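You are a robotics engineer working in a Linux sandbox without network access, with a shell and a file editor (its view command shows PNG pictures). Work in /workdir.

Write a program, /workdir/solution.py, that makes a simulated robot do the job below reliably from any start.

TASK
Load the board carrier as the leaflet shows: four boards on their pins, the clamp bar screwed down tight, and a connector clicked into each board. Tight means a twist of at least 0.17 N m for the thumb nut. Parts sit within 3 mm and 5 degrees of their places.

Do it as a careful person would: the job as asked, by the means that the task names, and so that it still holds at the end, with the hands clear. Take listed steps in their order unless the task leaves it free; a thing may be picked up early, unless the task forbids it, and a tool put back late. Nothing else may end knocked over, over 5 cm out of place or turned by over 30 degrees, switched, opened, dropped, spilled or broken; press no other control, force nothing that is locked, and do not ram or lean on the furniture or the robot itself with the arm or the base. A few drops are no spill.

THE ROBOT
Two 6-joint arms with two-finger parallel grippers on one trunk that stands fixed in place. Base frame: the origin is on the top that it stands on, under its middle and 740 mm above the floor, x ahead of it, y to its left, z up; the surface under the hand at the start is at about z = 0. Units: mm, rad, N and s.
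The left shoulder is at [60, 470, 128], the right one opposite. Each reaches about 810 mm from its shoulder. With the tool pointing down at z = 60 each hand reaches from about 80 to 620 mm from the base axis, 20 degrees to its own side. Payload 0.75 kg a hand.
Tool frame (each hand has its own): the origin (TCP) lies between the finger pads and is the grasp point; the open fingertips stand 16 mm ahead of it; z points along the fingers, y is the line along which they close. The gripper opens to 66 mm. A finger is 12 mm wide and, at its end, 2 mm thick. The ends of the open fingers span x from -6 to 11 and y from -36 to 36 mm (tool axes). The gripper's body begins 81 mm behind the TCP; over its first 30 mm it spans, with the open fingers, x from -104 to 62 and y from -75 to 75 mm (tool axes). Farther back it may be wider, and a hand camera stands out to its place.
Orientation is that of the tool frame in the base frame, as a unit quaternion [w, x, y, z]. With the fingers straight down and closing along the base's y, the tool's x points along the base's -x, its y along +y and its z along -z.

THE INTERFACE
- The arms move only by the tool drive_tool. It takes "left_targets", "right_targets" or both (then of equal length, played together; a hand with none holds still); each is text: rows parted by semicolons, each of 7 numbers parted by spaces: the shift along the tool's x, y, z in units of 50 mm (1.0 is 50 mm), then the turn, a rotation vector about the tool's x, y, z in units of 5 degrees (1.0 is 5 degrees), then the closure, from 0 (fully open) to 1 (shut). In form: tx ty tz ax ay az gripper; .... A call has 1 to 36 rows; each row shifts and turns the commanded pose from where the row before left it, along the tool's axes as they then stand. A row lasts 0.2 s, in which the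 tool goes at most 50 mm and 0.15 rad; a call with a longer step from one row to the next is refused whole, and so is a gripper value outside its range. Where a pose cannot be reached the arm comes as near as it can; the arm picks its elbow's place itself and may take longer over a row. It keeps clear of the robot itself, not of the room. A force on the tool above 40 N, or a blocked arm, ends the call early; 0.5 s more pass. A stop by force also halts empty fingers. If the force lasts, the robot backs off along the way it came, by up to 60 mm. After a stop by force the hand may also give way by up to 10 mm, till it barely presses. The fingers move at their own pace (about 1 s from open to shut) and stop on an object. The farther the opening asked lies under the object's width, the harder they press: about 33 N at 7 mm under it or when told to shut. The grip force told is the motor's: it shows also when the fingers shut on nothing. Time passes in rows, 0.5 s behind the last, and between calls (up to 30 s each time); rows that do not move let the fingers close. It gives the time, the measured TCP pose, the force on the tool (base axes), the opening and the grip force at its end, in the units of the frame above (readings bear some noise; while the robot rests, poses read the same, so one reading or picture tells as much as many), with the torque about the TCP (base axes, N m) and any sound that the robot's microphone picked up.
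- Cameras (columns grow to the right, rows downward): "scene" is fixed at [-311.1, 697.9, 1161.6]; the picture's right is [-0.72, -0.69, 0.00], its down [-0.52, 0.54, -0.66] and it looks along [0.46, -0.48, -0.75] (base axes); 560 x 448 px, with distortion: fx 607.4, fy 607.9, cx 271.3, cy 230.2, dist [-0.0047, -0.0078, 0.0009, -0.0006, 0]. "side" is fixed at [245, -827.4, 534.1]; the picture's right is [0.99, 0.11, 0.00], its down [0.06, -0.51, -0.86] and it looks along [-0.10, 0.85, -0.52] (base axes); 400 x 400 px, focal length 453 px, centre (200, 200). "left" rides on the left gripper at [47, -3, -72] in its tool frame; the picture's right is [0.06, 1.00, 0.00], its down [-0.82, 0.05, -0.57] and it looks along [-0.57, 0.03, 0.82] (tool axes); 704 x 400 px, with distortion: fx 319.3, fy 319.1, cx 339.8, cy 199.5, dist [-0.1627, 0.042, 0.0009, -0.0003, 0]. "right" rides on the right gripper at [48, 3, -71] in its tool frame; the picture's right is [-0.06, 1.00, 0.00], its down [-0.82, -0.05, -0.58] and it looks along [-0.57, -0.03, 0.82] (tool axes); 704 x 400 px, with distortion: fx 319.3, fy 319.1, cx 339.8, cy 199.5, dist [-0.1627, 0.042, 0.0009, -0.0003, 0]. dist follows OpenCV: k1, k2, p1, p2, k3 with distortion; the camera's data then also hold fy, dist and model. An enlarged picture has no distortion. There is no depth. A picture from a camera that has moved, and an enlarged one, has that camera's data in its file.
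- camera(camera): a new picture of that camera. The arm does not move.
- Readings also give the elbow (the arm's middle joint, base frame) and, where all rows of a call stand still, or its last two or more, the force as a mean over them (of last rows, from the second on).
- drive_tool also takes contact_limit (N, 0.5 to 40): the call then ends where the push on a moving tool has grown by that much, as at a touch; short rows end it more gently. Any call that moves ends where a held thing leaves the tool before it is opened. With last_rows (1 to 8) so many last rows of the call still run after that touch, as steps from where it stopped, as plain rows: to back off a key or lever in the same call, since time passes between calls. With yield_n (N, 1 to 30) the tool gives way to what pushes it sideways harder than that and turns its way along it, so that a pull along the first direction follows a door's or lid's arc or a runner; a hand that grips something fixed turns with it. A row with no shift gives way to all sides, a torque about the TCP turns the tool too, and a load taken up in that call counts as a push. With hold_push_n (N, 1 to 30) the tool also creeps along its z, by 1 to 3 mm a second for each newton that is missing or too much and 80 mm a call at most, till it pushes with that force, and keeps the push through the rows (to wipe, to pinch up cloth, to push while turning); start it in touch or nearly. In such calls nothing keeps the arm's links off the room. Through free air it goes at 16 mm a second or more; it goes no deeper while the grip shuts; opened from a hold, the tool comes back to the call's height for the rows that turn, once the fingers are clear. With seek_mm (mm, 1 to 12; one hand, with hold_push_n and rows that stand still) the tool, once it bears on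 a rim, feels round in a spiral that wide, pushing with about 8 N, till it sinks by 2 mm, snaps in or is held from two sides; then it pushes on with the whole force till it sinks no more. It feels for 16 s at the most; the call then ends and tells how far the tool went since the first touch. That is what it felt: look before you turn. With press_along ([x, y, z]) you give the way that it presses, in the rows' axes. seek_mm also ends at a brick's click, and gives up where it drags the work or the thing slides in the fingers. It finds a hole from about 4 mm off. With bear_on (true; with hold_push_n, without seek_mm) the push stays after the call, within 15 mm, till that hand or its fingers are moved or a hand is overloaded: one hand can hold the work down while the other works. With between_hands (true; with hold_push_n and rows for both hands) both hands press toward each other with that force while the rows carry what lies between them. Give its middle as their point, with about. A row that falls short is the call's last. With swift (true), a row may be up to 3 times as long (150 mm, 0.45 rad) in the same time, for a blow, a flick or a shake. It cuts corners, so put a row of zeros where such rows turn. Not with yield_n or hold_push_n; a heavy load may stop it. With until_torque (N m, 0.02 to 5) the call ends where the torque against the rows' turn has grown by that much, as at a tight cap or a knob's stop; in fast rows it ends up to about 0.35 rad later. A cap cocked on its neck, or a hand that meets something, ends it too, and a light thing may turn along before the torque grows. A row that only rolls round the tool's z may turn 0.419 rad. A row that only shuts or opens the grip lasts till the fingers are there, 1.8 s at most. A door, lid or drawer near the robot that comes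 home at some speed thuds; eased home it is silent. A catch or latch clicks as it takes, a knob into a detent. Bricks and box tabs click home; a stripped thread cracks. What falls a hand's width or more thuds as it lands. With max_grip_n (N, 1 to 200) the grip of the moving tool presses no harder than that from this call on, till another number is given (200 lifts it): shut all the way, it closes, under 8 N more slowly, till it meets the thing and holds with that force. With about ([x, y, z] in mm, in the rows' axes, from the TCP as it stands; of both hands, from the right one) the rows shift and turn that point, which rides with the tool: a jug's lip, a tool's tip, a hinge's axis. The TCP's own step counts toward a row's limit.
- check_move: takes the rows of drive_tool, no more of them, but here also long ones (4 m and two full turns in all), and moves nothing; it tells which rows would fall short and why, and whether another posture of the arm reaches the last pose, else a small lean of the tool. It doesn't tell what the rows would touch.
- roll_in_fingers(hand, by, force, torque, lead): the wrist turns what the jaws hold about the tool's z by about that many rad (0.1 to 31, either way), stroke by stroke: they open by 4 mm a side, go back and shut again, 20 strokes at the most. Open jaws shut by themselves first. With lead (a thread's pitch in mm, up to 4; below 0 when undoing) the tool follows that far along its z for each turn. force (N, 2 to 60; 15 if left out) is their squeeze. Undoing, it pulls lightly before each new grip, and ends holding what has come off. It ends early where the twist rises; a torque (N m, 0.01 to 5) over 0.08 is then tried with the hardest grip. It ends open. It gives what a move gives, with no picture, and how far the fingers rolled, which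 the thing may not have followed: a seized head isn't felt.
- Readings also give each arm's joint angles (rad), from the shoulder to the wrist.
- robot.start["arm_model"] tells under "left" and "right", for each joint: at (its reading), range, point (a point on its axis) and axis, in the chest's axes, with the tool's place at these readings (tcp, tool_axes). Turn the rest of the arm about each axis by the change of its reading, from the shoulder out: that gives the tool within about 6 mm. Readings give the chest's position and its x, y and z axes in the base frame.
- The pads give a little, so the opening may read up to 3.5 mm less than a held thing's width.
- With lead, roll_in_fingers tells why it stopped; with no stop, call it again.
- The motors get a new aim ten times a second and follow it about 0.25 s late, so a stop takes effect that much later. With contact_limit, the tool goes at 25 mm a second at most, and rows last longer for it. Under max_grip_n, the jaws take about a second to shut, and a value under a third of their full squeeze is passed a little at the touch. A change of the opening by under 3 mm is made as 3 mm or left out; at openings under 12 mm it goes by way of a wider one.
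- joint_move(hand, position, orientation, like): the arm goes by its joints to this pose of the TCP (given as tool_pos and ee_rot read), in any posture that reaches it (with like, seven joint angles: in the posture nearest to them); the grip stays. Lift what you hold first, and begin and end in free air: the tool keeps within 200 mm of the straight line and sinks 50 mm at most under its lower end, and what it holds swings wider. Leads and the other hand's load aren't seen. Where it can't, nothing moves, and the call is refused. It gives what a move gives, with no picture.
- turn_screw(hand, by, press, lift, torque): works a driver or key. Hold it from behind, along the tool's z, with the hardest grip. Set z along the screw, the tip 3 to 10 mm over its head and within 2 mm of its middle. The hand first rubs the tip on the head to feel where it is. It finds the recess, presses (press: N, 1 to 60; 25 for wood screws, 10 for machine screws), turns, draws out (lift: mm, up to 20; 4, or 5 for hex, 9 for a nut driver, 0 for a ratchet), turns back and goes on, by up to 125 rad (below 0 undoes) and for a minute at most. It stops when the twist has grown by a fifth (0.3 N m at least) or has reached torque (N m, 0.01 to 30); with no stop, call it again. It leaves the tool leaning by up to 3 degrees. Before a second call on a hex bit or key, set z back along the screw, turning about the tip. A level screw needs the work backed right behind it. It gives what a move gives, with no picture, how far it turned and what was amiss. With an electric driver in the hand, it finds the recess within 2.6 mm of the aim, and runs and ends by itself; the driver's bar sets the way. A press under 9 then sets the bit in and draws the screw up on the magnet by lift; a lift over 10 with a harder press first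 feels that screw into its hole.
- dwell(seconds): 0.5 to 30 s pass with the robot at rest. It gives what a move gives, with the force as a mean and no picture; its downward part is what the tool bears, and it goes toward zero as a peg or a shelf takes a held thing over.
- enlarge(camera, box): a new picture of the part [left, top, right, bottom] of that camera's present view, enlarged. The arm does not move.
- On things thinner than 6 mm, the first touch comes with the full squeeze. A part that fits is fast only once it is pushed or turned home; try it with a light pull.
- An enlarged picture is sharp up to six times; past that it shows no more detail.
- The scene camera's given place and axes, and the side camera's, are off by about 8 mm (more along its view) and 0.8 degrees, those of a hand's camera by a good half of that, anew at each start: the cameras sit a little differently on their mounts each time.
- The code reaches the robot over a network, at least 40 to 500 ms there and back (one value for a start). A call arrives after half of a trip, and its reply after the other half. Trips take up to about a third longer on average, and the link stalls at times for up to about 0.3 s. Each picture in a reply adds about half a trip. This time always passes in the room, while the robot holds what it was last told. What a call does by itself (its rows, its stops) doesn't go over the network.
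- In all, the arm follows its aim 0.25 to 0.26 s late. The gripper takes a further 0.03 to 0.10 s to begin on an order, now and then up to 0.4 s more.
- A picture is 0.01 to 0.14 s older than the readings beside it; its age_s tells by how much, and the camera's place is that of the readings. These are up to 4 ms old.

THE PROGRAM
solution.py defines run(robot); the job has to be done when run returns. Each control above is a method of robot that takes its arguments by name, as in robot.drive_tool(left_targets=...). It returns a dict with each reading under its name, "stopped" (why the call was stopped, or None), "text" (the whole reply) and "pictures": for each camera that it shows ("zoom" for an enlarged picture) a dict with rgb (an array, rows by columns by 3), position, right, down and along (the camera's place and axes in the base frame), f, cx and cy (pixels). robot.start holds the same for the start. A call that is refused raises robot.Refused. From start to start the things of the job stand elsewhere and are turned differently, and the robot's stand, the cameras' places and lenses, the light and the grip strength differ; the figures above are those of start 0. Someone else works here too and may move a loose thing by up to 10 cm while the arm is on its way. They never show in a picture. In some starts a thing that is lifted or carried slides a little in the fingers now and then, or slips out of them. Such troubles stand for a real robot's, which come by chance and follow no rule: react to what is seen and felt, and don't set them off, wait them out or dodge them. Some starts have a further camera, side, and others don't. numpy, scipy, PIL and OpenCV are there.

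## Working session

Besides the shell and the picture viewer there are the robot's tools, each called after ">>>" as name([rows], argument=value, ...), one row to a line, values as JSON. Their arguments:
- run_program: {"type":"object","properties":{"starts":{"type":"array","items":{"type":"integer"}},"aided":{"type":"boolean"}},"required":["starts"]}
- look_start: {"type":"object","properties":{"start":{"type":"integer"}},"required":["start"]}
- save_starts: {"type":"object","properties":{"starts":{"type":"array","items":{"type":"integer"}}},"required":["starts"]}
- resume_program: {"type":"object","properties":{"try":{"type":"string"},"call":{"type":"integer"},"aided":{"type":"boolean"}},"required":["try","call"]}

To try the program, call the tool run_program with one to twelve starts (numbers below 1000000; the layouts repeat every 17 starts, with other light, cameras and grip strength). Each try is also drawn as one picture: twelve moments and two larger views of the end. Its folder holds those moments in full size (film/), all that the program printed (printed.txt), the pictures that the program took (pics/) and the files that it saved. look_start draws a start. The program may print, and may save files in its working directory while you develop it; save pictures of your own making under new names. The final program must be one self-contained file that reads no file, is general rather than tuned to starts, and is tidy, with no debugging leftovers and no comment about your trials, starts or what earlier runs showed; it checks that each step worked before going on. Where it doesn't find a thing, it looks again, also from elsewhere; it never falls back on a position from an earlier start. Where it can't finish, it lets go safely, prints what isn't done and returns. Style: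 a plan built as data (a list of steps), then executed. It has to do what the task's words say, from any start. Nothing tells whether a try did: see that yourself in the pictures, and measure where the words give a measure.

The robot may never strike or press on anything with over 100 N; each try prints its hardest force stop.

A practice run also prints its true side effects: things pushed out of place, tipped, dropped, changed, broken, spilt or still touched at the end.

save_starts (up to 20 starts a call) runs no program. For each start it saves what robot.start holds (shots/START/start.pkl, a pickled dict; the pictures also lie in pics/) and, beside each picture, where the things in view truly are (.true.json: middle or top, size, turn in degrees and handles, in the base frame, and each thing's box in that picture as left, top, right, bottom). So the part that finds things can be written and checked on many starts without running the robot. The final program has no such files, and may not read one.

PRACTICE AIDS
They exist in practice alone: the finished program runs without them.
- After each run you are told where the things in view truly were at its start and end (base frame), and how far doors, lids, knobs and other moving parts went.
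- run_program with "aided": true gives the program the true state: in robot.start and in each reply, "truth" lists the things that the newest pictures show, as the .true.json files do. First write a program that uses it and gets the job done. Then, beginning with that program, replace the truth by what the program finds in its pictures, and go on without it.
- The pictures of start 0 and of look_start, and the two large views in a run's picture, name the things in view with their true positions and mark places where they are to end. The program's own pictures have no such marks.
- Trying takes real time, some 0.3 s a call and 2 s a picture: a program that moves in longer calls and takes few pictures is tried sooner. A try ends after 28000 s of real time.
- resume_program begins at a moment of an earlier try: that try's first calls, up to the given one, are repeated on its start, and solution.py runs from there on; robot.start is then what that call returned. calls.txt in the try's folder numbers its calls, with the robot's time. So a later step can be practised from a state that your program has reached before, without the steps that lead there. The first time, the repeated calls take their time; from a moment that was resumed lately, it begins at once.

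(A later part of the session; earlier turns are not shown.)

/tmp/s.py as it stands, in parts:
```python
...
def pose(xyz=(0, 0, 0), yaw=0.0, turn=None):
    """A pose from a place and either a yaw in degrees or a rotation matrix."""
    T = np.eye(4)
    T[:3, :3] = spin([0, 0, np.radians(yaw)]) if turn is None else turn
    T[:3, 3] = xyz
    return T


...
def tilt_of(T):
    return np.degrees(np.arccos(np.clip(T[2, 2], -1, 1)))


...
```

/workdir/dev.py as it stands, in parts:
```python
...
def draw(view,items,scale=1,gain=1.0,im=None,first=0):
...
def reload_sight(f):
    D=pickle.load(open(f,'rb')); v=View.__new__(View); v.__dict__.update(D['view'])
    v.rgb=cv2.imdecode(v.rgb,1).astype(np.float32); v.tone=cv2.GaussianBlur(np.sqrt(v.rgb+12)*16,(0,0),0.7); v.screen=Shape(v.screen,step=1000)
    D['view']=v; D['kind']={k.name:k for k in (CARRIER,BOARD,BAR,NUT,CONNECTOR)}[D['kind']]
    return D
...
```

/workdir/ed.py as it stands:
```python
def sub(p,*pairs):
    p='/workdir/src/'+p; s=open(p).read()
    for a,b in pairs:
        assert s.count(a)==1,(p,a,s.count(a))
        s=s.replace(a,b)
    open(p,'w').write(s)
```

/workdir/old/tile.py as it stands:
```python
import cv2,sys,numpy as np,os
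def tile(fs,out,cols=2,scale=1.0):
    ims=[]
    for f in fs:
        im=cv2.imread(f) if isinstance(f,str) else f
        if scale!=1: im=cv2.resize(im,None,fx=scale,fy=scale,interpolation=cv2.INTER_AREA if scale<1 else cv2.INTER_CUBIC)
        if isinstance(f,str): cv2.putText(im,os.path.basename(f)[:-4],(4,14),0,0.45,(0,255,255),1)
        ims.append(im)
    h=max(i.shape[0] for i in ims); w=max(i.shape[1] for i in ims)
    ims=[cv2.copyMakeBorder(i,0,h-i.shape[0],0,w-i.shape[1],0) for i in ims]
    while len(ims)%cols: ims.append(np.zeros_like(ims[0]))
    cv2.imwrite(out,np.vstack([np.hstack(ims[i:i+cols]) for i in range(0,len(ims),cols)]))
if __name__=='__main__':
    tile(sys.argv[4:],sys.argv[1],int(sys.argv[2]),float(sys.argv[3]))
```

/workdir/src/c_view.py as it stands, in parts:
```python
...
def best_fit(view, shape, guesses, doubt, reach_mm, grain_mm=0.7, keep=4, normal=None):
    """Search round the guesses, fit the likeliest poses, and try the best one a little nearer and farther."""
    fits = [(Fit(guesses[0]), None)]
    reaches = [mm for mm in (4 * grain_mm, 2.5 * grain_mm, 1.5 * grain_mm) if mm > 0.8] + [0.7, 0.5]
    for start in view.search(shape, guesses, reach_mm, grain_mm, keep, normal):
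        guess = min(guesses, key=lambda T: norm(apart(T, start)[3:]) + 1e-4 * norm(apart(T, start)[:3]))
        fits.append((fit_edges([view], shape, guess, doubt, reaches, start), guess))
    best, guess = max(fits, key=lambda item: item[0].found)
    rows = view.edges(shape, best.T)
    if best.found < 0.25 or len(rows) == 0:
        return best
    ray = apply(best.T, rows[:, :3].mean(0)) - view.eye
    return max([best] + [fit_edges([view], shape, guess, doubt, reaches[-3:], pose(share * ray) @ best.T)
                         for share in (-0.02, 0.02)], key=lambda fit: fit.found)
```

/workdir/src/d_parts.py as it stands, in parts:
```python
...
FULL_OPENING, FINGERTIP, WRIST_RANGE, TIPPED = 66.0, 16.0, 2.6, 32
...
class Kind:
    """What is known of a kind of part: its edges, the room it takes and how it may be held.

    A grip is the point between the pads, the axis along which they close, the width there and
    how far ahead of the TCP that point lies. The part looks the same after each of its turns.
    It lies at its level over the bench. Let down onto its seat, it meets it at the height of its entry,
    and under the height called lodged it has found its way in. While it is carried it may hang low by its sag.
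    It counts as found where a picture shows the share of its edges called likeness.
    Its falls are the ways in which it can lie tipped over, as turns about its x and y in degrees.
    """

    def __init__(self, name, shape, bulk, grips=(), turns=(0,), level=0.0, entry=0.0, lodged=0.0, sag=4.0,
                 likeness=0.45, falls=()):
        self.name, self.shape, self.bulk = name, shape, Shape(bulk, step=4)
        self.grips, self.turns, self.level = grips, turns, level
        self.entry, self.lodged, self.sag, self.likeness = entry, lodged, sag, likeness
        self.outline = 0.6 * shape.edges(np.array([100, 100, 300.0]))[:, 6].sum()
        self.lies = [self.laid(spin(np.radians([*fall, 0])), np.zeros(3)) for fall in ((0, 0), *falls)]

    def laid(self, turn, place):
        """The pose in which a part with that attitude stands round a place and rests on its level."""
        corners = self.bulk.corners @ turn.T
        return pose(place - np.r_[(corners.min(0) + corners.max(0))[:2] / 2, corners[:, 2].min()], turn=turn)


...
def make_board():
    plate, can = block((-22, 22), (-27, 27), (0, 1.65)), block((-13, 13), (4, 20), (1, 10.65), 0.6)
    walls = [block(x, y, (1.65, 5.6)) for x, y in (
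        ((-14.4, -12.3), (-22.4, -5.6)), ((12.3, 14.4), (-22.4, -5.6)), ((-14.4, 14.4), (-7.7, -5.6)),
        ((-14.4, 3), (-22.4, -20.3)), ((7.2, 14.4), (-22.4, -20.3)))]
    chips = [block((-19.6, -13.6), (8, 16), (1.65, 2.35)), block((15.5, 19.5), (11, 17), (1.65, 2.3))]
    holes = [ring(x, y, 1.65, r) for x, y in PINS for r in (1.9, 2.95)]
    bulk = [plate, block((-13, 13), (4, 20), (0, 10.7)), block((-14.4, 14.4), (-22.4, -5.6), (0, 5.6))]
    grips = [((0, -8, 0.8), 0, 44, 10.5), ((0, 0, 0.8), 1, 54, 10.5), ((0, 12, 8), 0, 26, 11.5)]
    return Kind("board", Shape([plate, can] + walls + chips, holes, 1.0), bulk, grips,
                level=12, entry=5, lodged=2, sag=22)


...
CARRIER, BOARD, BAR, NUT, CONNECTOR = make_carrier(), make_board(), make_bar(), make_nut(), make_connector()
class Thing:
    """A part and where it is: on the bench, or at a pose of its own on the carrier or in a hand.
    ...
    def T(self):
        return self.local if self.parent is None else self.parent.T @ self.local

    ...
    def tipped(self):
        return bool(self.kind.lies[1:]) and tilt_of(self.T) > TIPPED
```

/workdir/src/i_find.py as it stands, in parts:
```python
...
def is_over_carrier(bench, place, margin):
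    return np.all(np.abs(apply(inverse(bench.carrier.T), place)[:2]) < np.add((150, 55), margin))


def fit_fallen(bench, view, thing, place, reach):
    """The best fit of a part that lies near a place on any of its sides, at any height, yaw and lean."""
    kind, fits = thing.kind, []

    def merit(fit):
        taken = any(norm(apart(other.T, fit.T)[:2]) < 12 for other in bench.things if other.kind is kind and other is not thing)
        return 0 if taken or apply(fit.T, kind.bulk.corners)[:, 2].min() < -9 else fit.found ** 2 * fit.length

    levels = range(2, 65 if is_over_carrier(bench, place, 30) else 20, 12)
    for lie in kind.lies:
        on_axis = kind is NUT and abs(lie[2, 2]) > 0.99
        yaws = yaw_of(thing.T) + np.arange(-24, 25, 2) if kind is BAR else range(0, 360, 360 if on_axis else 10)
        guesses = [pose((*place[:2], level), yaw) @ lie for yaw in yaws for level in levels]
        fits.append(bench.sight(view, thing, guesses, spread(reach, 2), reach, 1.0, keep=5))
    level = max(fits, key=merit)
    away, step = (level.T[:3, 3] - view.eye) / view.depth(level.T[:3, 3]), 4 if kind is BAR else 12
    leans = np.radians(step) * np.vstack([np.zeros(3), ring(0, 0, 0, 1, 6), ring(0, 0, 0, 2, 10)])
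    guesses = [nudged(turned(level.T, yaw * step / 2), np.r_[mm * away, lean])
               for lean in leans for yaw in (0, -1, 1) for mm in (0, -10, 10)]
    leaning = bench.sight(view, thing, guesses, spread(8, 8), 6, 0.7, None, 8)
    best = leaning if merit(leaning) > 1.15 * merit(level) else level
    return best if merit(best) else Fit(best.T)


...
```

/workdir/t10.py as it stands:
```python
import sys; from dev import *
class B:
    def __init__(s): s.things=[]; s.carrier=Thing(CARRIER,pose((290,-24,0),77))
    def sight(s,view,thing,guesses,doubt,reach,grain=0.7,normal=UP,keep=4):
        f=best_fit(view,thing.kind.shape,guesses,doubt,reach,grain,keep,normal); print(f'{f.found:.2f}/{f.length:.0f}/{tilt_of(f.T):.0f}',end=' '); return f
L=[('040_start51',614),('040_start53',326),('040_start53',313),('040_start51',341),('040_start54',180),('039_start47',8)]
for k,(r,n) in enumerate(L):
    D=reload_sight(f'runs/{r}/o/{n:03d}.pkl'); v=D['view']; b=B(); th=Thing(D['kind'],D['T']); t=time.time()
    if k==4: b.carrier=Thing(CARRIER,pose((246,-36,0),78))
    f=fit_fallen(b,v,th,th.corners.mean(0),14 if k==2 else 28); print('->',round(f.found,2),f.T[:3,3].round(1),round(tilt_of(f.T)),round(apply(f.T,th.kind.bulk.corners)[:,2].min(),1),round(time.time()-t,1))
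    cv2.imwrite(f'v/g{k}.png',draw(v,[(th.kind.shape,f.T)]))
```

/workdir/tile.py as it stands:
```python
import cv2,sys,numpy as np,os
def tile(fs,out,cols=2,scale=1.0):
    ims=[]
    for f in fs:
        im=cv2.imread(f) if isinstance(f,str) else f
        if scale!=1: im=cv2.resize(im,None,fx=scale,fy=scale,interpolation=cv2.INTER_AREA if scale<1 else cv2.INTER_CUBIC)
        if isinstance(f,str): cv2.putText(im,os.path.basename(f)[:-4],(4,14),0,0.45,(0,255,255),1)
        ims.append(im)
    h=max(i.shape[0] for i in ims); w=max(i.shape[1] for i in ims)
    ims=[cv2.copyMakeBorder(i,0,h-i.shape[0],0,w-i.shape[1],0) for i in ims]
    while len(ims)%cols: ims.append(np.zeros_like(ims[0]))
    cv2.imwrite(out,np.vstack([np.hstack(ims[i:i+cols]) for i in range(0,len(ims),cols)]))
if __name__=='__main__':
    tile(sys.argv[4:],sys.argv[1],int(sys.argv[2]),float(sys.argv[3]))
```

>>> run_program(starts=[72,58,59,64,57,60], aided=true)

```text
start 72: the program ran to its end; ended at 1212 s after 624 calls; force stops 0; side effects: none; picture: runs/045_start72/film.png
truly, at the start (base frame, mm): board carrier middle [249.0, 14.0, 31.0], turned -98.0 degrees; sensor board middle [228.0, 356.0, 17.0], turned -76.0 degrees; sensor board middle [243.0, 284.0, 17.0], turned -81.0 degrees; sensor board middle [310.0, 374.0, 17.0], turned -79.0 degrees; sensor board middle [325.0, 302.0, 17.0], turned -75.0 degrees; clamp bar middle [365.0, 2.0, 17.0], turned -88.0 degrees; sensor connector middle [112.0, -175.0, 19.0], turned 25.0 degrees; sensor connector middle [251.0, -310.0, 19.0], turned 148.0 degrees; sensor connector middle [428.0, -264.0, 19.0], turned -170.0 degrees; sensor connector middle [117.0, -280.0, 19.0], turned 169.0 degrees; thumb nut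 middle [421.0, -82.0, 7.0], turned 91.0 degrees; thumb nut middle [235.0, -175.0, 7.0], turned -28.0 degrees; bar rest middle [365.0, 2.0, 6.0], turned -88.0 degrees; carrier leaflet middle [560.0, 53.0, 133.0], turned -86.0 degrees; board rest middle [277.0, 329.0, 6.0], turned -78.0 degrees
truly, at the end (base frame, mm): board carrier middle [249.0, 14.0, 31.0], turned -98.0 degrees; sensor board middle [254.0, 44.0, 37.0], turned -98.0 degrees; sensor board middle [238.0, -76.0, 37.0], turned -98.0 degrees; sensor board middle [288.0, 103.0, 37.0], turned -98.0 degrees; sensor board middle [245.0, -16.0, 37.0], turned -98.0 degrees; clamp bar middle [365.0, 2.0, 17.0], turned -88.0 degrees; sensor connector middle [112.0, -175.0, 19.0], turned 25.0 degrees; sensor connector middle [251.0, -310.0, 19.0], turned 148.0 degrees; sensor connector middle [428.0, -264.0, 19.0], turned -170.0 degrees; sensor connector middle [117.0, -280.0, 19.0], turned 169.0 degrees; thumb nut middle [421.0, -82.0, 7.0], turned 91.0 degrees; thumb nut middle [235.0, -175.0, 7.0], turned -28.0 degrees; red scrap tray middle [265.0, 510.0, 15.0], turned -90.0 degrees; board rest middle [277.0, 329.0, 6.0], turned -78.0 degrees; sensor unit leaflet middle [553.0, 710.0, 133.0], turned -90.0 degrees

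start 58: the program ran to its end; ended at 1587 s after 959 calls; force stops 0; side effects: none; picture: runs/045_start58/film.png
truly, at the start (base frame, mm): board carrier middle [217.0, 47.0, 31.0], turned -126.0 degrees; sensor board middle [199.0, 351.0, 17.0], turned -93.0 degrees; sensor board middle [193.0, 277.0, 17.0], turned -98.0 degrees; sensor board middle [283.0, 344.0, 17.0], turned -96.0 degrees; sensor board middle [276.0, 270.0, 17.0], turned -92.0 degrees; clamp bar middle [414.0, 93.0, 17.0], turned -87.0 degrees; sensor connector middle [563.0, -189.0, 19.0], turned -159.0 degrees; sensor connector middle [372.0, -218.0, 19.0], turned 9.0 degrees; sensor connector middle [381.0, -109.0, 19.0], turned 41.0 degrees; sensor connector middle [317.0, -210.0, 19.0], turned 100.0 degrees; thumb nut middle [328.0, -362.0, 7.0], turned -53.0 degrees; thumb nut middle [406.0, -279.0, 7.0], turned 17.0 degrees; bar rest middle [414.0, 93.0, 6.0], turned -87.0 degrees; carrier leaflet middle [566.0, 96.0, 133.0], turned -88.0 degrees; board rest middle [238.0, 310.0, 6.0], turned -95.0 degrees; red scrap tray middle [315.0, 510.0, 15.0], turned -90.0 degrees
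truly, at the end (base frame, mm): board carrier middle [216.0, 49.0, 31.0], turned -125.0 degrees; sensor board middle [268.0, 122.0, 37.0], turned -125.0 degrees; sensor board middle [165.0, -25.0, 37.0], turned -125.0 degrees; sensor board middle [233.0, 74.0, 37.0], turned -125.0 degrees; sensor board middle [199.0, 24.0, 37.0], turned -125.0 degrees; clamp bar middle [227.0, 41.0, 47.0], turned 55.0 degrees; sensor connector middle [256.0, 131.0, 53.0], turned -125.0 degrees; sensor connector middle [221.0, 82.0, 53.0], turned -125.0 degrees; sensor connector middle [152.0, -16.0, 53.0], turned -125.0 degrees; sensor connector middle [187.0, 33.0, 53.0], turned -126.0 degrees; thumb nut middle [150.0, -66.0, 59.0], turned -138.0 degrees; thumb nut middle [302.0, 150.0, 59.0], turned 90.0 degrees; red scrap tray middle [315.0, 510.0, 15.0], turned -90.0 degrees; board rest middle [238.0, 310.0, 6.0], turned -95.0 degrees; scorched sensor plug middle [414.0, 680.0, 19.0], turned -84.0 degrees; bar rest middle [414.0, 93.0, 6.0], turned -87.0 degrees

start 59: the program ran to its end; ended at 1159 s after 773 calls; force stops 0; side effects: none; picture: runs/045_start59/film.png
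truly, at the start (base frame, mm): board carrier middle [145.0, -199.0, 31.0], turned 105.0 degrees; sensor board middle [245.0, 218.0, 17.0], turned -76.0 degrees; sensor board middle [261.0, 145.0, 17.0], turned -81.0 degrees; sensor board middle [327.0, 235.0, 17.0], turned -79.0 degrees; sensor board middle [343.0, 163.0, 17.0], turned -75.0 degrees; clamp bar middle [332.0, -223.0, 17.0], turned -110.0 degrees; sensor connector middle [474.0, -215.0, 19.0], turned -115.0 degrees; sensor connector middle [378.0, -418.0, 19.0], turned -161.0 degrees; sensor connector middle [503.0, -447.0, 19.0], turned 147.0 degrees; sensor connector middle [428.0, -409.0, 19.0], turned -121.0 degrees; thumb nut middle [464.0, -122.0, 7.0], turned 163.0 degrees; thumb nut middle [381.0, -509.0, 7.0], turned 31.0 degrees; scorched sensor plug middle [414.0, 530.0, 19.0], turned -84.0 degrees; red scrap tray middle [315.0, 360.0, 15.0], turned -90.0 degrees; sensor unit leaflet middle [603.0, 560.0, 133.0], turned -90.0 degrees; bar rest middle [332.0, -223.0, 6.0], turned -110.0 degrees
truly, at the end (base frame, mm): board carrier middle [144.0, -200.0, 31.0], turned 104.0 degrees; sensor board middle [121.0, -113.0, 37.0], turned 104.0 degrees; sensor board middle [166.0, -287.0, 37.0], turned 104.0 degrees; sensor board middle [151.0, -229.0, 37.0], turned 104.0 degrees; sensor board middle [136.0, -171.0, 37.0], turned 104.0 degrees; clamp bar middle [131.0, -203.0, 47.0], turned -76.0 degrees; sensor connector middle [136.0, -109.0, 53.0], turned 104.0 degrees; sensor connector middle [181.0, -283.0, 53.0], turned 104.0 degrees; sensor connector middle [151.0, -167.0, 53.0], turned 104.0 degrees; sensor connector middle [166.0, -225.0, 53.0], turned 104.0 degrees; thumb nut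 middle [99.0, -75.0, 59.0], turned -98.0 degrees; thumb nut middle [165.0, -331.0, 59.0], turned 127.0 degrees; red scrap tray middle [315.0, 360.0, 15.0], turned -90.0 degrees; scorched sensor plug middle [414.0, 530.0, 19.0], turned -84.0 degrees; bar rest middle [332.0, -224.0, 6.0], turned -110.0 degrees; board rest middle [294.0, 191.0, 6.0], turned -78.0 degrees

start 64: the program ran to its end; ended at 1130 s after 731 calls; force stops 0; side effects: none; picture: runs/045_start64/film.png
truly, at the start (base frame, mm): board carrier middle [290.0, -24.0, 31.0], turned 77.0 degrees; sensor board middle [222.0, 326.0, 17.0], turned -89.0 degrees; sensor board middle [221.0, 252.0, 17.0], turned -94.0 degrees; sensor board middle [306.0, 324.0, 17.0], turned -92.0 degrees; sensor board middle [305.0, 250.0, 17.0], turned -88.0 degrees; clamp bar middle [438.0, 27.0, 17.0], turned -93.0 degrees; sensor connector middle [141.0, -338.0, 19.0], turned -165.0 degrees; sensor connector middle [459.0, -228.0, 19.0], turned -61.0 degrees; sensor connector middle [372.0, -240.0, 19.0], turned 178.0 degrees; sensor connector middle [244.0, -255.0, 19.0], turned 115.0 degrees; thumb nut middle [441.0, -274.0, 7.0], turned -171.0 degrees; thumb nut middle [408.0, -365.0, 7.0], turned 94.0 degrees; bar rest middle [438.0, 27.0, 6.0], turned -93.0 degrees; carrier leaflet middle [582.0, 72.0, 133.0], turned -88.0 degrees; board rest middle [264.0, 288.0, 6.0], turned -91.0 degrees
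truly, at the end (base frame, mm): board carrier middle [289.0, -23.0, 31.0], turned 77.0 degrees; sensor board middle [309.0, 64.0, 37.0], turned 77.0 degrees; sensor board middle [269.0, -111.0, 37.0], turned 77.0 degrees; sensor board middle [296.0, 6.0, 37.0], turned 78.0 degrees; sensor board middle [283.0, -52.0, 37.0], turned 77.0 degrees; clamp bar middle [277.0, -20.0, 47.0], turned -103.0 degrees; sensor connector middle [324.0, 60.0, 53.0], turned 77.0 degrees; sensor connector middle [311.0, 3.0, 53.0], turned 78.0 degrees; sensor connector middle [298.0, -56.0, 53.0], turned 77.0 degrees; sensor connector middle [284.0, -114.0, 53.0], turned 77.0 degrees; thumb nut middle [248.0, -149.0, 59.0], turned -77.0 degrees; thumb nut middle [307.0, 108.0, 59.0], turned -146.0 degrees; red scrap tray middle [315.0, 460.0, 15.0], turned -90.0 degrees; board rest middle [263.0, 288.0, 6.0], turned -91.0 degrees; sensor unit leaflet middle [604.0, 660.0, 133.0], turned -90.0 degrees

start 57: the program ran to its end; ended at 1104 s after 641 calls; force stops 0; side effects: none; picture: runs/045_start57/film.png
truly, at the start (base frame, mm): board carrier middle [188.0, -33.0, 31.0], turned 107.0 degrees; sensor board middle [290.0, 287.0, 17.0], turned -94.0 degrees; sensor board middle [283.0, 213.0, 17.0], turned -99.0 degrees; sensor board middle [374.0, 278.0, 17.0], turned -97.0 degrees; sensor board middle [367.0, 205.0, 17.0], turned -93.0 degrees; clamp bar middle [348.0, -94.0, 17.0], turned -75.0 degrees; sensor connector middle [342.0, -289.0, 19.0], turned 103.0 degrees; sensor connector middle [234.0, -268.0, 19.0], turned 61.0 degrees; sensor connector middle [282.0, -310.0, 19.0], turned 36.0 degrees; sensor connector middle [217.0, -391.0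, 19.0], turned 77.0 degrees; thumb nut middle [432.0, -207.0, 7.0], turned -180.0 degrees; thumb nut middle [442.0, -281.0, 7.0], turned -135.0 degrees; bar rest middle [348.0, -94.0, 6.0], turned -75.0 degrees; board rest middle [329.0, 246.0, 6.0], turned -96.0 degrees; carrier leaflet middle [621.0, -46.0, 133.0], turned -90.0 degrees
truly, at the end (base frame, mm): board carrier middle [188.0, -34.0, 31.0], turned 107.0 degrees; sensor board middle [179.0, -5.0, 37.0], turned 107.0 degrees; sensor board middle [214.0, -120.0, 37.0], turned 107.0 degrees; sensor board middle [162.0, 52.0, 37.0], turned 107.0 degrees; sensor board middle [196.0, -62.0, 37.0], turned 107.0 degrees; clamp bar middle [175.0, -37.0, 47.0], turned -73.0 degrees; sensor connector middle [194.0, 0.0, 53.0], turned 107.0 degrees; sensor connector middle [228.0, -115.0, 53.0], turned 107.0 degrees; sensor connector middle [211.0, -58.0, 53.0], turned 107.0 degrees; sensor connector middle [176.0, 56.0, 53.0], turned 107.0 degrees; thumb nut middle [214.0, -164.0, 59.0], turned -28.0 degrees; thumb nut middle [138.0, 89.0, 59.0], turned -152.0 degrees; red scrap tray middle [315.0, 460.0, 15.0], turned -90.0 degrees; board rest middle [328.0, 246.0, 6.0], turned -96.0 degrees; scorched sensor plug middle [414.0, 630.0, 19.0], turned -84.0 degrees; bar rest middle [348.0, -94.0, 6.0], turned -75.0 degrees

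start 60: the program ran to its end; ended at 1342 s after 776 calls; force stops 5, the hardest at 56 N; side effects: none; picture: runs/045_start60/film.png
truly, at the start (base frame, mm): board carrier middle [180.0, -194.0, 31.0], turned 156.0 degrees; sensor board middle [214.0, 69.0, 17.0], turned -93.0 degrees; sensor board middle [207.0, -5.0, 17.0], turned -98.0 degrees; sensor board middle [297.0, 61.0, 17.0], turned -96.0 degrees; sensor board middle [291.0, -13.0, 17.0], turned -92.0 degrees; clamp bar middle [427.0, -117.0, 17.0], turned -106.0 degrees; sensor connector middle [407.0, -357.0, 19.0], turned -17.0 degrees; sensor connector middle [217.0, -390.0, 19.0], turned -129.0 degrees; sensor connector middle [289.0, -389.0, 19.0], turned -33.0 degrees; sensor connector middle [378.0, -449.0, 19.0], turned -98.0 degrees; thumb nut middle [516.0, -484.0, 7.0], turned -138.0 degrees; thumb nut middle [336.0, -581.0, 7.0], turned 92.0 degrees; scorched sensor plug middle [414.0, 430.0, 19.0], turned -84.0 degrees; sensor unit leaflet middle [604.0, 460.0, 133.0], turned -90.0 degrees; red scrap tray middle [315.0, 260.0, 15.0], turned -90.0 degrees; carrier leaflet middle [605.0, -234.0, 133.0], turned -90.0 degrees
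truly, at the end (base frame, mm): board carrier middle [177.0, -202.0, 31.0], turned 159.0 degrees; sensor board middle [205.0, -213.0, 37.0], turned 159.0 degrees; sensor board middle [93.0, -170.0, 37.0], turned 159.0 degrees; sensor board middle [149.0, -192.0, 37.0], turned 159.0 degrees; sensor board middle [261.0, -234.0, 37.0], turned 159.0 degrees; clamp bar middle [172.0, -214.0, 47.0], turned -21.0 degrees; sensor connector middle [407.0, -357.0, 19.0], turned -17.0 degrees; sensor connector middle [88.0, -165.0, 56.0], turned 156.0 degrees; sensor connector middle [267.0, -220.0, 53.0], turned 159.0 degrees; sensor connector middle [378.0, -449.0, 19.0], turned -98.0 degrees; thumb nut middle [50.0, -166.0, 59.0], turned -130.0 degrees; thumb nut middle [296.0, -261.0, 59.0], turned -104.0 degrees; scorched sensor plug middle [414.0, 430.0, 19.0], turned -84.0 degrees; red scrap tray middle [315.0, 260.0, 15.0], turned -90.0 degrees; sensor unit leaflet middle [604.0, 460.0, 133.0], turned -90.0 degrees; carrier leaflet middle [605.0, -234.0, 133.0], turned -90.0 degrees
```

```bash
cd /workdir; for d in runs/045_*; do echo $d; grep -E "^setback|NOT DONE|WALL|TRACE|^missing|nut at" $d/log.txt | sed -E 's/ t [0-9.]+ \[.*//' | cut -c1-170; done
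```

```text
runs/045_start57
      nut at 54.7
      nut at 53.0
      nut at 51.3 twist [0.  0.3]
      nut at 53.1 twist [0.   0.14 0.19 0.25]
WALL 1504.3083336353302
runs/045_start58
setback at 'thumb nut 1 on its stud': the nut is not seen where it should be
   TRACE seen:7 < see_resting:20 < pick:122 < carry:266 < install:290 < carry_out:71
      nut at 53.7
setback at 'thumb nut 1 run down': the nut does not run down its stud
   TRACE run_down:96 < carry_out:71
      nut at 53.5
      nut at 53.9
      nut at 51.5 twist [0.   0.25]
      nut at 52.2 twist [0.   0.24 0.26]
setback at 'connector clicked into board 3': the connector did not click
   TRACE click_in:203 < carry:270 < install:290 < plug_in:17 < carry_out:71
setback at 'connector clicked into board 3': the right hand was stopped: stopped in row 12 (right hand): the held thing left the tool; the commanded pose is now the measu
   TRACE play:92 < travel:114 < lay_down:222 < free_hand:43 < recover:57 < carry_out:69
WALL 2282.763478755951
runs/045_start59
      nut at 52.6
      nut at 52.9
      nut at 51.3 twist [0.   0.29]
      nut at 51.9 twist [0.   0.16 0.26]
WALL 1578.0703518390656
runs/045_start60
      nut at 51.3
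setback at 'thumb nut 2 run down': the nut is not in the right hand
   TRACE check_grip:60 < take_nut:66 < run_down:90 < carry_out:71
      nut at 51.8
      nut at 50.3 twist [0.   0.31]
      nut at 50.9 twist [0.   0.16 0.25]
setback at 'connector clicked into board 4': the right hand did not get round the connector
   TRACE pick:124 < carry:266 < install:290 < plug_in:17 < carry_out:71
setback at 'connector clicked into board 4': row 1 steps farther than a row can; nothing moved
   TRACE _answer:53 < call:67 < call:59 < play:87 < travel:114 < survey:17 < take_stock:296 < recover:60 < carry_out:69
setback at 'connector clicked into board 4': the right hand was stopped: stopped in row 8 (right hand): the force on the tool passed its limit at 40 N (the readings are f
   TRACE play:92 < shift:116 < step_to:194 < glide:206 < lodge:176 < carry:268 < install:290 < plug_in:17 < carry_out:71
setback at 'connector clicked into board 4': the right hand was stopped: stopped in row 5 (right hand): the force on the tool passed its limit at 55 N (the readings are f
   TRACE play:92 < shift:116 < step_to:194 < draw_up:182 < free_hand:41 < recover:57 < carry_out:69
setback at 'connector clicked into board 4': the right hand was stopped: stopped in row 5 (right hand): the force on the tool passed its limit at 56 N (the readings are f
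   TRACE play:92 < shift:116 < step_to:194 < draw_up:182 < free_hand:41 < recover:57 < carry_out:69
setback at 'connector clicked into board 4': the right hand was stopped: stopped in row 5 (right hand): the force on the tool passed its limit at 54 N (the readings are f
   TRACE play:92 < shift:116 < step_to:194 < draw_up:182 < free_hand:41 < recover:57 < carry_out:69
NOT DONE: connector clicked into board 4; connector clicked into board 2; connector clicked into board 3; hands clear
WALL 1805.7551958560944
runs/045_start64
      nut at 52.3
      nut at 53.9
      nut at 52.0 twist [0.   0.27]
      nut at 51.5 twist [0.   0.22 0.23 0.25]
WALL 1538.610258102417
runs/045_start72
setback at 'board 1 on its pins': the left hand was stopped: stopped in row 23 (left hand): the held thing left the tool; the commanded pose is now the measured one
   TRACE play:92 < travel:114 < lodge:172 < carry:268 < install:290 < carry_out:71
missing ['board']
setback at 'board 1 on its pins': no board was found
   TRACE next_leg:166 < install:284 < carry_out:71
missing ['board']
setback at 'board 1 on its pins': no board was found
   TRACE next_leg:166 < install:284 < carry_out:71
missing ['board']
setback at 'board 1 on its pins': no board was found
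   TRACE next_leg:166 < install:284 < carry_out:71
missing ['board']
setback at 'board 1 on its pins': no board was found
   TRACE next_leg:166 < install:284 < carry_out:71
missing ['board']
setback at 'board 1 on its pins': no board was found
   TRACE next_leg:166 < install:284 < carry_out:71
NOT DONE: board 1 on its pins; clamp bar on the studs; thumb nut 1 on its stud; thumb nut 1 run down; thumb nut 2 on its stud; thumb nut 2 run down; thumb nut 2 tight; th
WALL 1331.2056188583374
```

```bash
cd /workdir && n=$(grep -n "^setback" runs/045_start72/log.txt | head -1 | cut -d: -f1); sed -n "$((n-14)),$((n+50))p" runs/045_start72/log.txt | sed -E 's/ M \[[^]]*\]//; s/ +/ /g' | cut -c1-230
```

```text
 stands t 298.4 [-0.21 -0.28 0.05 -0.35 -0.35 -0.26] F [0.1, 0.1, 13.0] open 42.9
 75 see_held l board f=0.64 L=706 at [259.8 44.8 31.8] yaw -97.7 tilt 0.1 d [-0.1 0. -0.1 0.4 1.9 0. ] 0.1s
 76 see_resti l carri f=0.54 L=1489 at [256.1 15.5 -0.8] yaw -97.5 tilt 0.3 d [-1. 0.1 -0.8 0.2 -0.2 -0.1] 0.2s
 looked t 298.4 [-0.12 -0.24 0.35 -0.21 0.08 -0.19] F [0.1, 0.1, 13.0] open 42.9
 slack [ 0. 0.1 -0. ] opened [ 0.4 -0.3 -0. ]
 77 see_resti l carri f=0.54 L=2624 at [257.3 15.1 -0.7] yaw -97.6 tilt 1.6 d [ 1.2 -0.4 -0.7 -0.1 -1.6 -0.1] 0.3s
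 78 see_resti l board f=0.67 L=810 at [260.5 44.9 31.6] yaw -98.0 tilt 0.2 d [ 0.1 -0. 0.2 0.1 -0.2 -0.4] 0.1s
 seated t 306.7 [ 0.1 -0.02 0.21 0.21 1.38 -0.37] F [-0.1, -0.6, -3.4] open 49.7
done: board 2 on its pins
CK 192 board 1 on its pins
== board left 54 (0, 0) 0.6 True 0 192
 79 see_resti l board f=0.72 L=848 at [313.6 375.9 11.4] yaw -78.9 tilt 0.2 d [-0.8 -0.4 -0.6 -0.1 -0. 0.1] 0.1s
 80 see_resti l board f=0.75 L=832 at [313.2 375.7 11.4] yaw -79.0 tilt 0.1 d [-0.4 -0.2 0. -0.1 -0.1 -0.1] 0.1s
 [205] drive_tool {} stopped=stopped in row 23 (left hand): the held thing left the tool; the commanded pose is now the measured one {'t': 330.4, 'stopped in row 23 (left hand)': 'the held thing left the tool; the commanded pose i
setback at 'board 1 on its pins': the left hand was stopped: stopped in row 23 (left hand): the held thing left the tool; the commanded pose is now the measured one
 TRACE play:92 < travel:114 < lodge:172 < carry:268 < install:290 < carry_out:71
 TRUTH [('d carrier', [249.0, 14.0, 31.0], -98.0, [0.0, 63.0]), ('sor board', [254.0, 44.0, 37.0], -98.0, [32.0, 43.0]), ('sor board', [238.0, -76.0, 37.0], -98.0, [32.0, 43.0]), ('sor board', [288.0, 103.0, 37.0], -98.0, [24.0, 4
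 81 see_resti l carri f=0.52 L=3791 at [256.3 14.7 -0.8] yaw -97.4 tilt 0.1 d [-1. -0.4 -0.8 0.1 0. 0.2] 0.3s
 82 fit_falle l board f=0.00 L=0 at [269.3 105.7 2. ] yaw 0.0 tilt 0.0 d [0. 0. 0. 0. 0. 0.] 0.1s
 83 fit_falle l board f=0.00 L=0 at [269.3 105.7 2. ] yaw 0.0 tilt 0.0 d [0. 0. 0. 0. 0. 0.] 0.0s
 84 fit_falle l board f=0.19 L=538 at [303.4 133.6 21.7] yaw 175.3 tilt 4.2 d [-13.9 27.9 19.7 -3.7 -5.3 175.3] 0.4s
 85 fit_falle l board f=0.24 L=226 at [305.6 132.2 20.6] yaw 170.3 tilt 16.6 d [ 2.2 -1.4 -1. -15.3 14.1 -3.8] 0.4s
 86 fit_falle l board f=0.16 L=854 at [290.1 142.7 37.5] yaw 80.1 tilt 3.8 d [-9.2 -0.5 35.5 -2.1 3.5 80. ] 0.6s
 87 fit_falle l board f=0.22 L=827 at [289.7 141.3 33.1] yaw 85.2 tilt 16.5 d [ -0.3 -1.4 -4.4 0.9 -17.3 5.7] 0.4s
 88 fit_falle l board f=0.25 L=888 at [239.1 140. 26. ] yaw -7.4 tilt 2.5 d [-19.5 -12.5 24. -2.2 -1.1 -7.5] 0.4s
 89 fit_falle l board f=0.26 L=924 at [238.5 142.5 41.3] yaw -7.5 tilt 6.1 d [-0.6 2.5 15.4 -3.7 -0. -0.1] 0.4s
 90 fit_falle l board f=0.27 L=920 at [237.9 147. 58.1] yaw -7.5 tilt 3.6 d [11.9 20.5 56.1 -3.5 -0.7 -7.5] 0.4s
 91 fit_falle l board f=0.21 L=881 at [237.8 152.2 70.6] yaw -6.6 tilt 19.9 d [-0.1 5.2 12.5 23.1 -3.4 1.4] 0.4s
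 92 fit_falle l board f=0.13 L=921 at [238.7 144.9 48.9] yaw -4.8 tilt 0.2 d [ 0.8 -2.2 46.9 -0.2 0.1 -4.8] 0.4s
 93 fit_falle l board f=0.23 L=837 at [237.9 147.2 61.4] yaw -6.0 tilt 14.8 d [ -0.8 2.4 12.5 -11.9 -8.7 -2.1] 0.4s
 94 fit_falle l board f=0.19 L=794 at [255.1 67.7 34.4] yaw -11.4 tilt 1.7 d [ 29. -17.2 32.4 -0.7 1.5 -11.4] 0.4s
 95 fit_falle l board f=0.46 L=183 at [255.3 47.8 22.4] yaw -18.5 tilt 22.3 d [ 0.2 -19.9 -12. -15.9 13.6 -5.1] 0.4s
 96 fit_falle l board f=0.00 L=0 at [258.6 58.9 2. ] yaw 0.0 tilt 0.0 d [0. 0. 0. 0. 0. 0.] 0.1s
 97 fit_falle l board f=0.00 L=0 at [258.6 58.9 2. ] yaw 0.0 tilt 0.0 d [0. 0. 0. 0. 0. 0.] 0.0s
 98 fit_falle l board f=0.11 L=782 at [297.6 106.1 37.9] yaw 131.2 tilt 0.2 d [ -1.7 38. 35.9 -0.1 0.2 131.2] 0.2s
 99 fit_falle l board f=0.19 L=449 at [296.2 103.7 24.2] yaw 138.5 tilt 25.0 d [ -1.4 -2.4 -13.7 12.9 21.6 8.5] 0.4s
100 see_resti l carri f=0.53 L=5024 at [256.1 14.8 -0.7] yaw -97.6 tilt 0.2 d [-0.3 0.1 -0.7 -0.1 0.2 -0.2] 0.4s
101 fit_falle l board f=0.00 L=0 at [269.3 105.7 2. ] yaw 0.0 tilt 0.0 d [0. 0. 0. 0. 0. 0.] 0.1s
102 fit_falle l board f=0.00 L=0 at [269.3 105.7 2. ] yaw 0.0 tilt 0.0 d [0. 0. 0. 0. 0. 0.] 0.0s
103 fit_falle l board f=0.34 L=20 at [310. 105.2 7.7] yaw 179.7 tilt 0.3 d [ -7.3 -0.5 5.7 0. -0.4 179.7] 0.3s
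104 fit_falle l board f=0.42 L=62 at [318.8 111.2 1.2] yaw -172.1 tilt 23.9 d [ 8.8 6. -6.5 5.6 -23.2 9. ] 0.2s
105 fit_falle l board f=0.12 L=608 at [304.8 110.9 24.5] yaw -129.8 tilt 0.6 d [ -5.2 5.7 22.5 0.7 0.1 -129.8] 0.2s
106 fit_falle l board f=0.42 L=130 at [304.1 108.6 18.5] yaw -119.7 tilt 24.6 d [ -0.7 -2.3 -5.9 -14.1 20.9 8.1] 0.4s
107 fit_falle l board f=0.40 L=12 at [311.3 134.1 10.3] yaw -0.2 tilt 0.0 d [12.1 -9.1 8.3 0. 0. -0.2] 0.3s
108 fit_falle l board f=0.99 L=54 at [317.7 136.3 3. ] yaw -6.4 tilt 21.1 d [ 6.3 2.3 -7.3 21.1 1.4 -6.6] 0.3s
109 fit_falle l board f=0.90 L=45 at [318.7 142.1 4.3] yaw 82.2 tilt 0.8 d [ 1.1 6.1 2.3 -0.7 -0.6 82.2] 0.3s
110 fit_falle l board f=0.99 L=38 at [324.9 143.7 -3.5] yaw 85.5 tilt 11.8 d [ 6.2 1.6 -7.8 6.5 10.8 3.8] 0.3s
111 fit_falle l board f=0.14 L=905 at [240.7 141.8 32. ] yaw 83.5 tilt 2.4 d [-18. -10.6 30. 2.2 1.4 83.5] 0.3s
112 fit_falle l board f=0.21 L=752 at [243.9 142.7 26.3] yaw 82.5 tilt 21.4 d [ 3.2 0.9 -5.7 18.9 -10.8 -2.5] 0.4s
113 fit_falle l board f=0.15 L=275 at [242.7 147.8 16.7] yaw -98.3 tilt 0.9 d [ 16.7 21.3 14.7 0.2 -1. -98.3] 0.4s
114 fit_falle l board f=0.99 L=12 at [247.3 152. 7.9] yaw -98.8 tilt 12.1 d [ 4.6 4.2 -8.8 -11.5 0.1 -0.3] 0.4s
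115 fit_falle l board f=0.19 L=29 at [251.8 151. 4.3] yaw 89.7 tilt 0.1 d [ 4.4 -1.2 2.3 0.1 0. 89.7] 0.3s
116 fit_falle l board f=0.99 L=45 at [256.9 153. -5. ] yaw 83.2 tilt 24.2 d [ 5.1 2. -9.3 19. 14.9 -3.9] 0.2s
117 fit_falle l board f=0.37 L=29 at [228.2 62.1 17.1] yaw -0.5 tilt 0.2 d [ 2.1 -22.7 15.1 0.2 0. -0.5] 0.4s
118 fit_falle l board f=0.13 L=804 at [227. 68.2 31.8] yaw -7.5 tilt 8.3 d [-1.2 6. 14.7 -8.3 1.9 -6.8] 0.4s
119 fit_falle l board f=0.00 L=0 at [258.6 58.9 2. ] yaw 0.0 tilt 0.0 d [0. 0. 0. 0. 0. 0.] 0.1s
120 fit_falle l board f=0.00 L=0 at [258.6 58.9 2. ] yaw 0.0 tilt 0.0 d [0. 0. 0. 0. 0. 0.] 0.0s
121 fit_falle l board f=0.00 L=0 at [299.3 68.1 2. ] yaw 0.0 tilt 0.0 d [0. 0. 0. 0. 0. 0.] 0.1s
122 fit_falle l board f=0.00 L=0 at [299.3 68.1 2. ] yaw 0.0 tilt 0.0 d [0. 0. 0. 0. 0. 0.] 0.0s
123 see_resti l carri f=0.58 L=4279 at [256.1 15.1 -0.8] yaw -97.3 tilt 0.1 d [-0. 0.3 -0.8 0. -0.1 0.3] 0.3s
124 fit_falle l board f=0.00 L=0 at [269.3 105.7 2. ] yaw 0.0 tilt 0.0 d [0. 0. 0. 0. 0. 0.] 0.1s
125 fit_falle l board f=0.00 L=0 at [269.3 105.7 2. ] yaw 0.0 tilt 0.0 d [0. 0. 0. 0. 0. 0.] 0.0s
126 fit_falle l board f=0.77 L=11 at [293.3 97.5 7.7] yaw -90.4 tilt 0.0 d [-24. -8.2 5.7 -0. -0. -90.4] 0.4s
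127 fit_falle l board f=0.46 L=87 at [293.3 91.1 10.2] yaw -89.8 tilt 19.1 d [ -0.1 -6.4 2.5 -18.9 -2.7 1. ] 0.2s
128 fit_falle l board f=0.21 L=650 at [284.2 103.5 29. ] yaw -82.0 tilt 5.1 d [ -9. 12.2 27. 5.2 -2.1 -82. ] 0.2s
```

```bash
cd /workdir && grep -m1 TRUTH runs/045_start72/log.txt | cut -c1-500; python3 tile.py v/a.png 3 0.6 runs/045_start72/o/{081,082,084,098,100,101,105,123,124}.jpg; ls runs/045_start72/film
```

```text
   TRUTH [('d carrier', [249.0, 14.0, 31.0], -98.0, [0.0, 63.0]), ('sor board', [254.0, 44.0, 37.0], -98.0, [32.0, 43.0]), ('sor board', [238.0, -76.0, 37.0], -98.0, [32.0, 43.0]), ('sor board', [288.0, 103.0, 37.0], -98.0, [24.0, 49.0]), ('sor board', [245.0, -16.0, 37.0], -98.0, [32.0, 43.0]), ('clamp bar', [365.0, 2.0, 17.0], -88.0, [12.0, 22.0]), ('connector', [112.0, -175.0, 19.0], 25.0, [0.0, 38.0]), ('connector', [251.0, -310.0, 19.0], 148.0, [0.0, 38.0]), ('connector', [428.0, -264.0, 19
00_0s.png
01_50s.png
02_91s.png
03_165s.png
04_235s.png
05_348s.png
06_483s.png
07_679s.png
08_787s.png
09_926s.png
10_1043s.png
11_1212s.png
```

View /workdir/v/a.png

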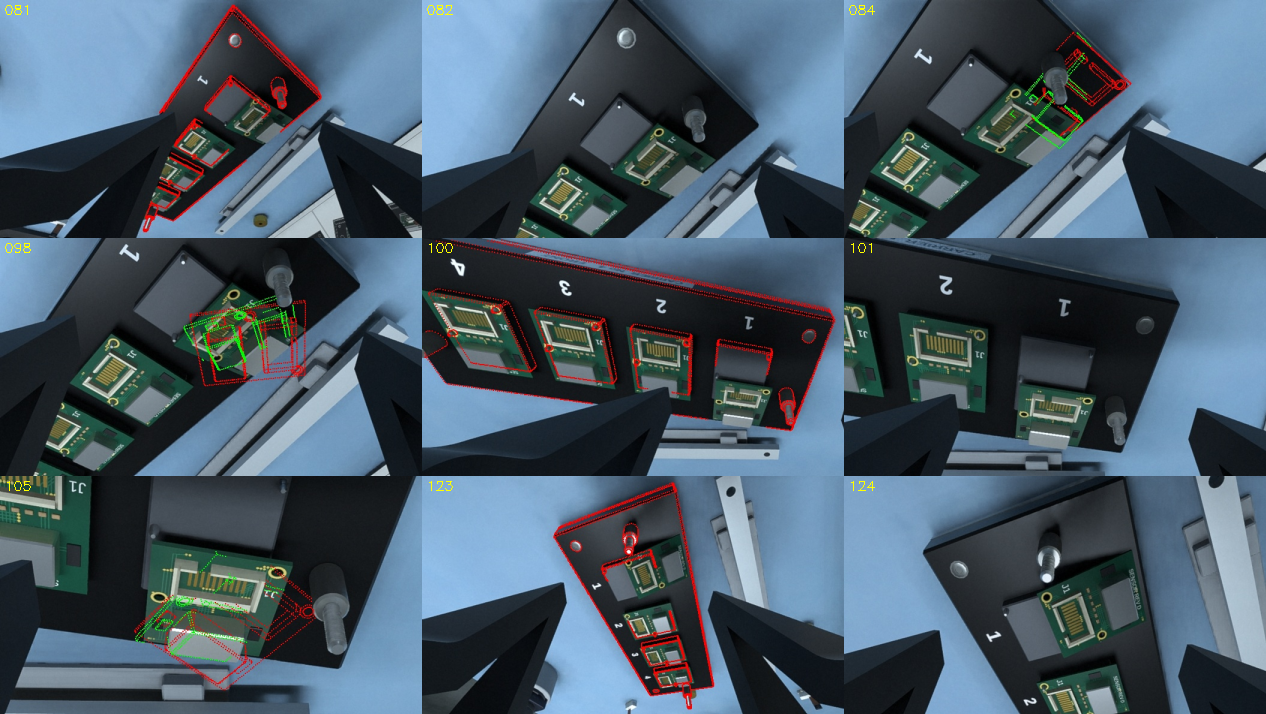

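```bash
cd /workdir && python3 - <<'E'
from ed import sub
sub('c_view.py',("""    best, guess = max(fits, key=lambda item: item[0].found)
    rows""","""    enough = 0.6 * max(fit.length for fit, _ in fits)
    best, guess = max(fits, key=lambda item: item[0].found * min(item[0].length, enough))
    rows"""),
("""                         for share in (-0.02, 0.02)], key=lambda fit: fit.found)""","""                         for share in (-0.02, 0.02)], key=lambda fit: fit.found * min(fit.length, enough))"""))
sub('i_find.py',("""    levels = range(2, 65 if is_over_carrier(bench, place, 30) else 20, 12)
""","""    levels = range(62 if is_over_carrier(bench, place, 30) else 14, 0, -12)
"""))
sub('d_parts.py',("""                level=12, entry=5, lodged=2, sag=22)""","""                level=12, entry=5, lodged=2, sag=22, falls=((18, 0), (-18, 0), (0, 18), (0, -18)))"""),
("return bool(self.kind.lies[1:]) and tilt_of(self.T) > TIPPED","return self.kind in (NUT, CONNECTOR) and tilt_of(self.T) > TIPPED"),
("Its falls are the ways in which it can lie tipped over,","Its falls are the ways in which it can lie tilted or tipped over,"))
E
cat > t14.py <<'E'
import sys; from dev import *
class B:
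    def __init__(s): s.things=[]; s.carrier=Thing(CARRIER,pose((256,15,0),-97.5))
    def sight(s,view,thing,guesses,doubt,reach,grain=0.7,normal=UP,keep=4):
        f=best_fit(view,thing.kind.shape,guesses,doubt,reach,grain,keep,normal); print(f'{f.found:.2f}/{f.length:.0f}/{tilt_of(f.T):.0f}',end=' '); return f
for k,n in enumerate((82,84,98,101,103,124)):
    D=reload_sight(f'runs/045_start72/o/{n:03d}.pkl'); v=D['view']; b=B(); th=Thing(D['kind'],D['T']); t=time.time()
    f=fit_fallen(b,v,th,D['guesses'][0][:3,3],28); print(D['guesses'][0][:3,3],'->',round(f.found,2),f.T[:3,3].round(1),round(tilt_of(f.T)),round(time.time()-t,1))
    cv2.imwrite(f'v/g{k}.png',draw(v,[(th.kind.shape,f.T)]))
E
python3 t14.py; python3 t10.py
```

```text
0.35/668/3 0.29/823/15 0.58/791/16 0.28/636/18 0.22/837/18 0.59/791/16 [269.33 105.66   2.  ] -> 0.58 [292.6 105.3  32.1] 16 2.6
0.33/656/4 0.36/637/17 0.63/789/16 0.27/670/18 0.22/594/18 0.63/790/16 [317.33 105.66   2.  ] -> 0.63 [292.7 105.2  31.8] 16 2.7
0.30/646/1 0.27/435/23 0.31/783/17 0.20/461/17 0.28/379/17 0.65/790/16 [299.25  68.13   2.  ] -> 0.65 [292.7 105.1  31.8] 16 2.8
0.44/729/5 0.35/683/19 0.67/723/16 0.27/835/17 0.34/512/16 0.68/724/16 [269.33 105.66   2.  ] -> 0.67 [292.5 104.9  32.1] 16 2.7
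0.40/743/2 0.33/719/16 0.72/722/16 0.31/679/15 0.24/725/19 0.73/722/16 [317.33 105.66   2.  ] -> 0.72 [292.4 104.9  31.9] 16 2.8
0.37/813/2 0.32/854/16 0.68/879/17 0.26/833/16 0.31/836/16 0.68/880/17 [269.33 105.66   2.  ] -> 0.68 [292.6 105.3  30.7] 17 2.7
0.29/281/1 0.36/356/92 0.74/335/103 0.27/275/92 0.23/278/90 0.23/285/117 0.75/334/103 -> 0.74 [ 256.  -402.2   10.4] 103 -0.5 1.7
0.43/277/1 0.70/354/91 0.49/343/100 0.29/275/92 0.28/304/90 0.28/289/117 0.55/315/102 -> 0.7 [ 398.  -233.2    8.5] 91 2.2 1.7
0.72/138/0 0.72/204/180 0.34/135/89 0.38/132/38 0.74/204/180 -> 0.72 [ 459.4 -326.3   14.2] 180 0.1 0.8
0.58/293/0 0.21/191/92 0.28/192/96 0.34/302/94 0.25/317/90 0.32/283/118 0.61/233/1 -> 0.58 [ 367.  -228.7    4.6] 0 4.5 1.6
0.75/133/0 0.44/197/179 0.29/67/91 0.45/128/40 0.78/133/0 -> 0.75 [ 208.3 -163.4   56.9] 0 56.8 1.2
0.47/834/6 0.34/847/21 0.30/730/17 0.75/912/14 0.34/893/19 0.75/912/14 -> 0.75 [283.3 300.1   9. ] 14 3.5 1.6
```

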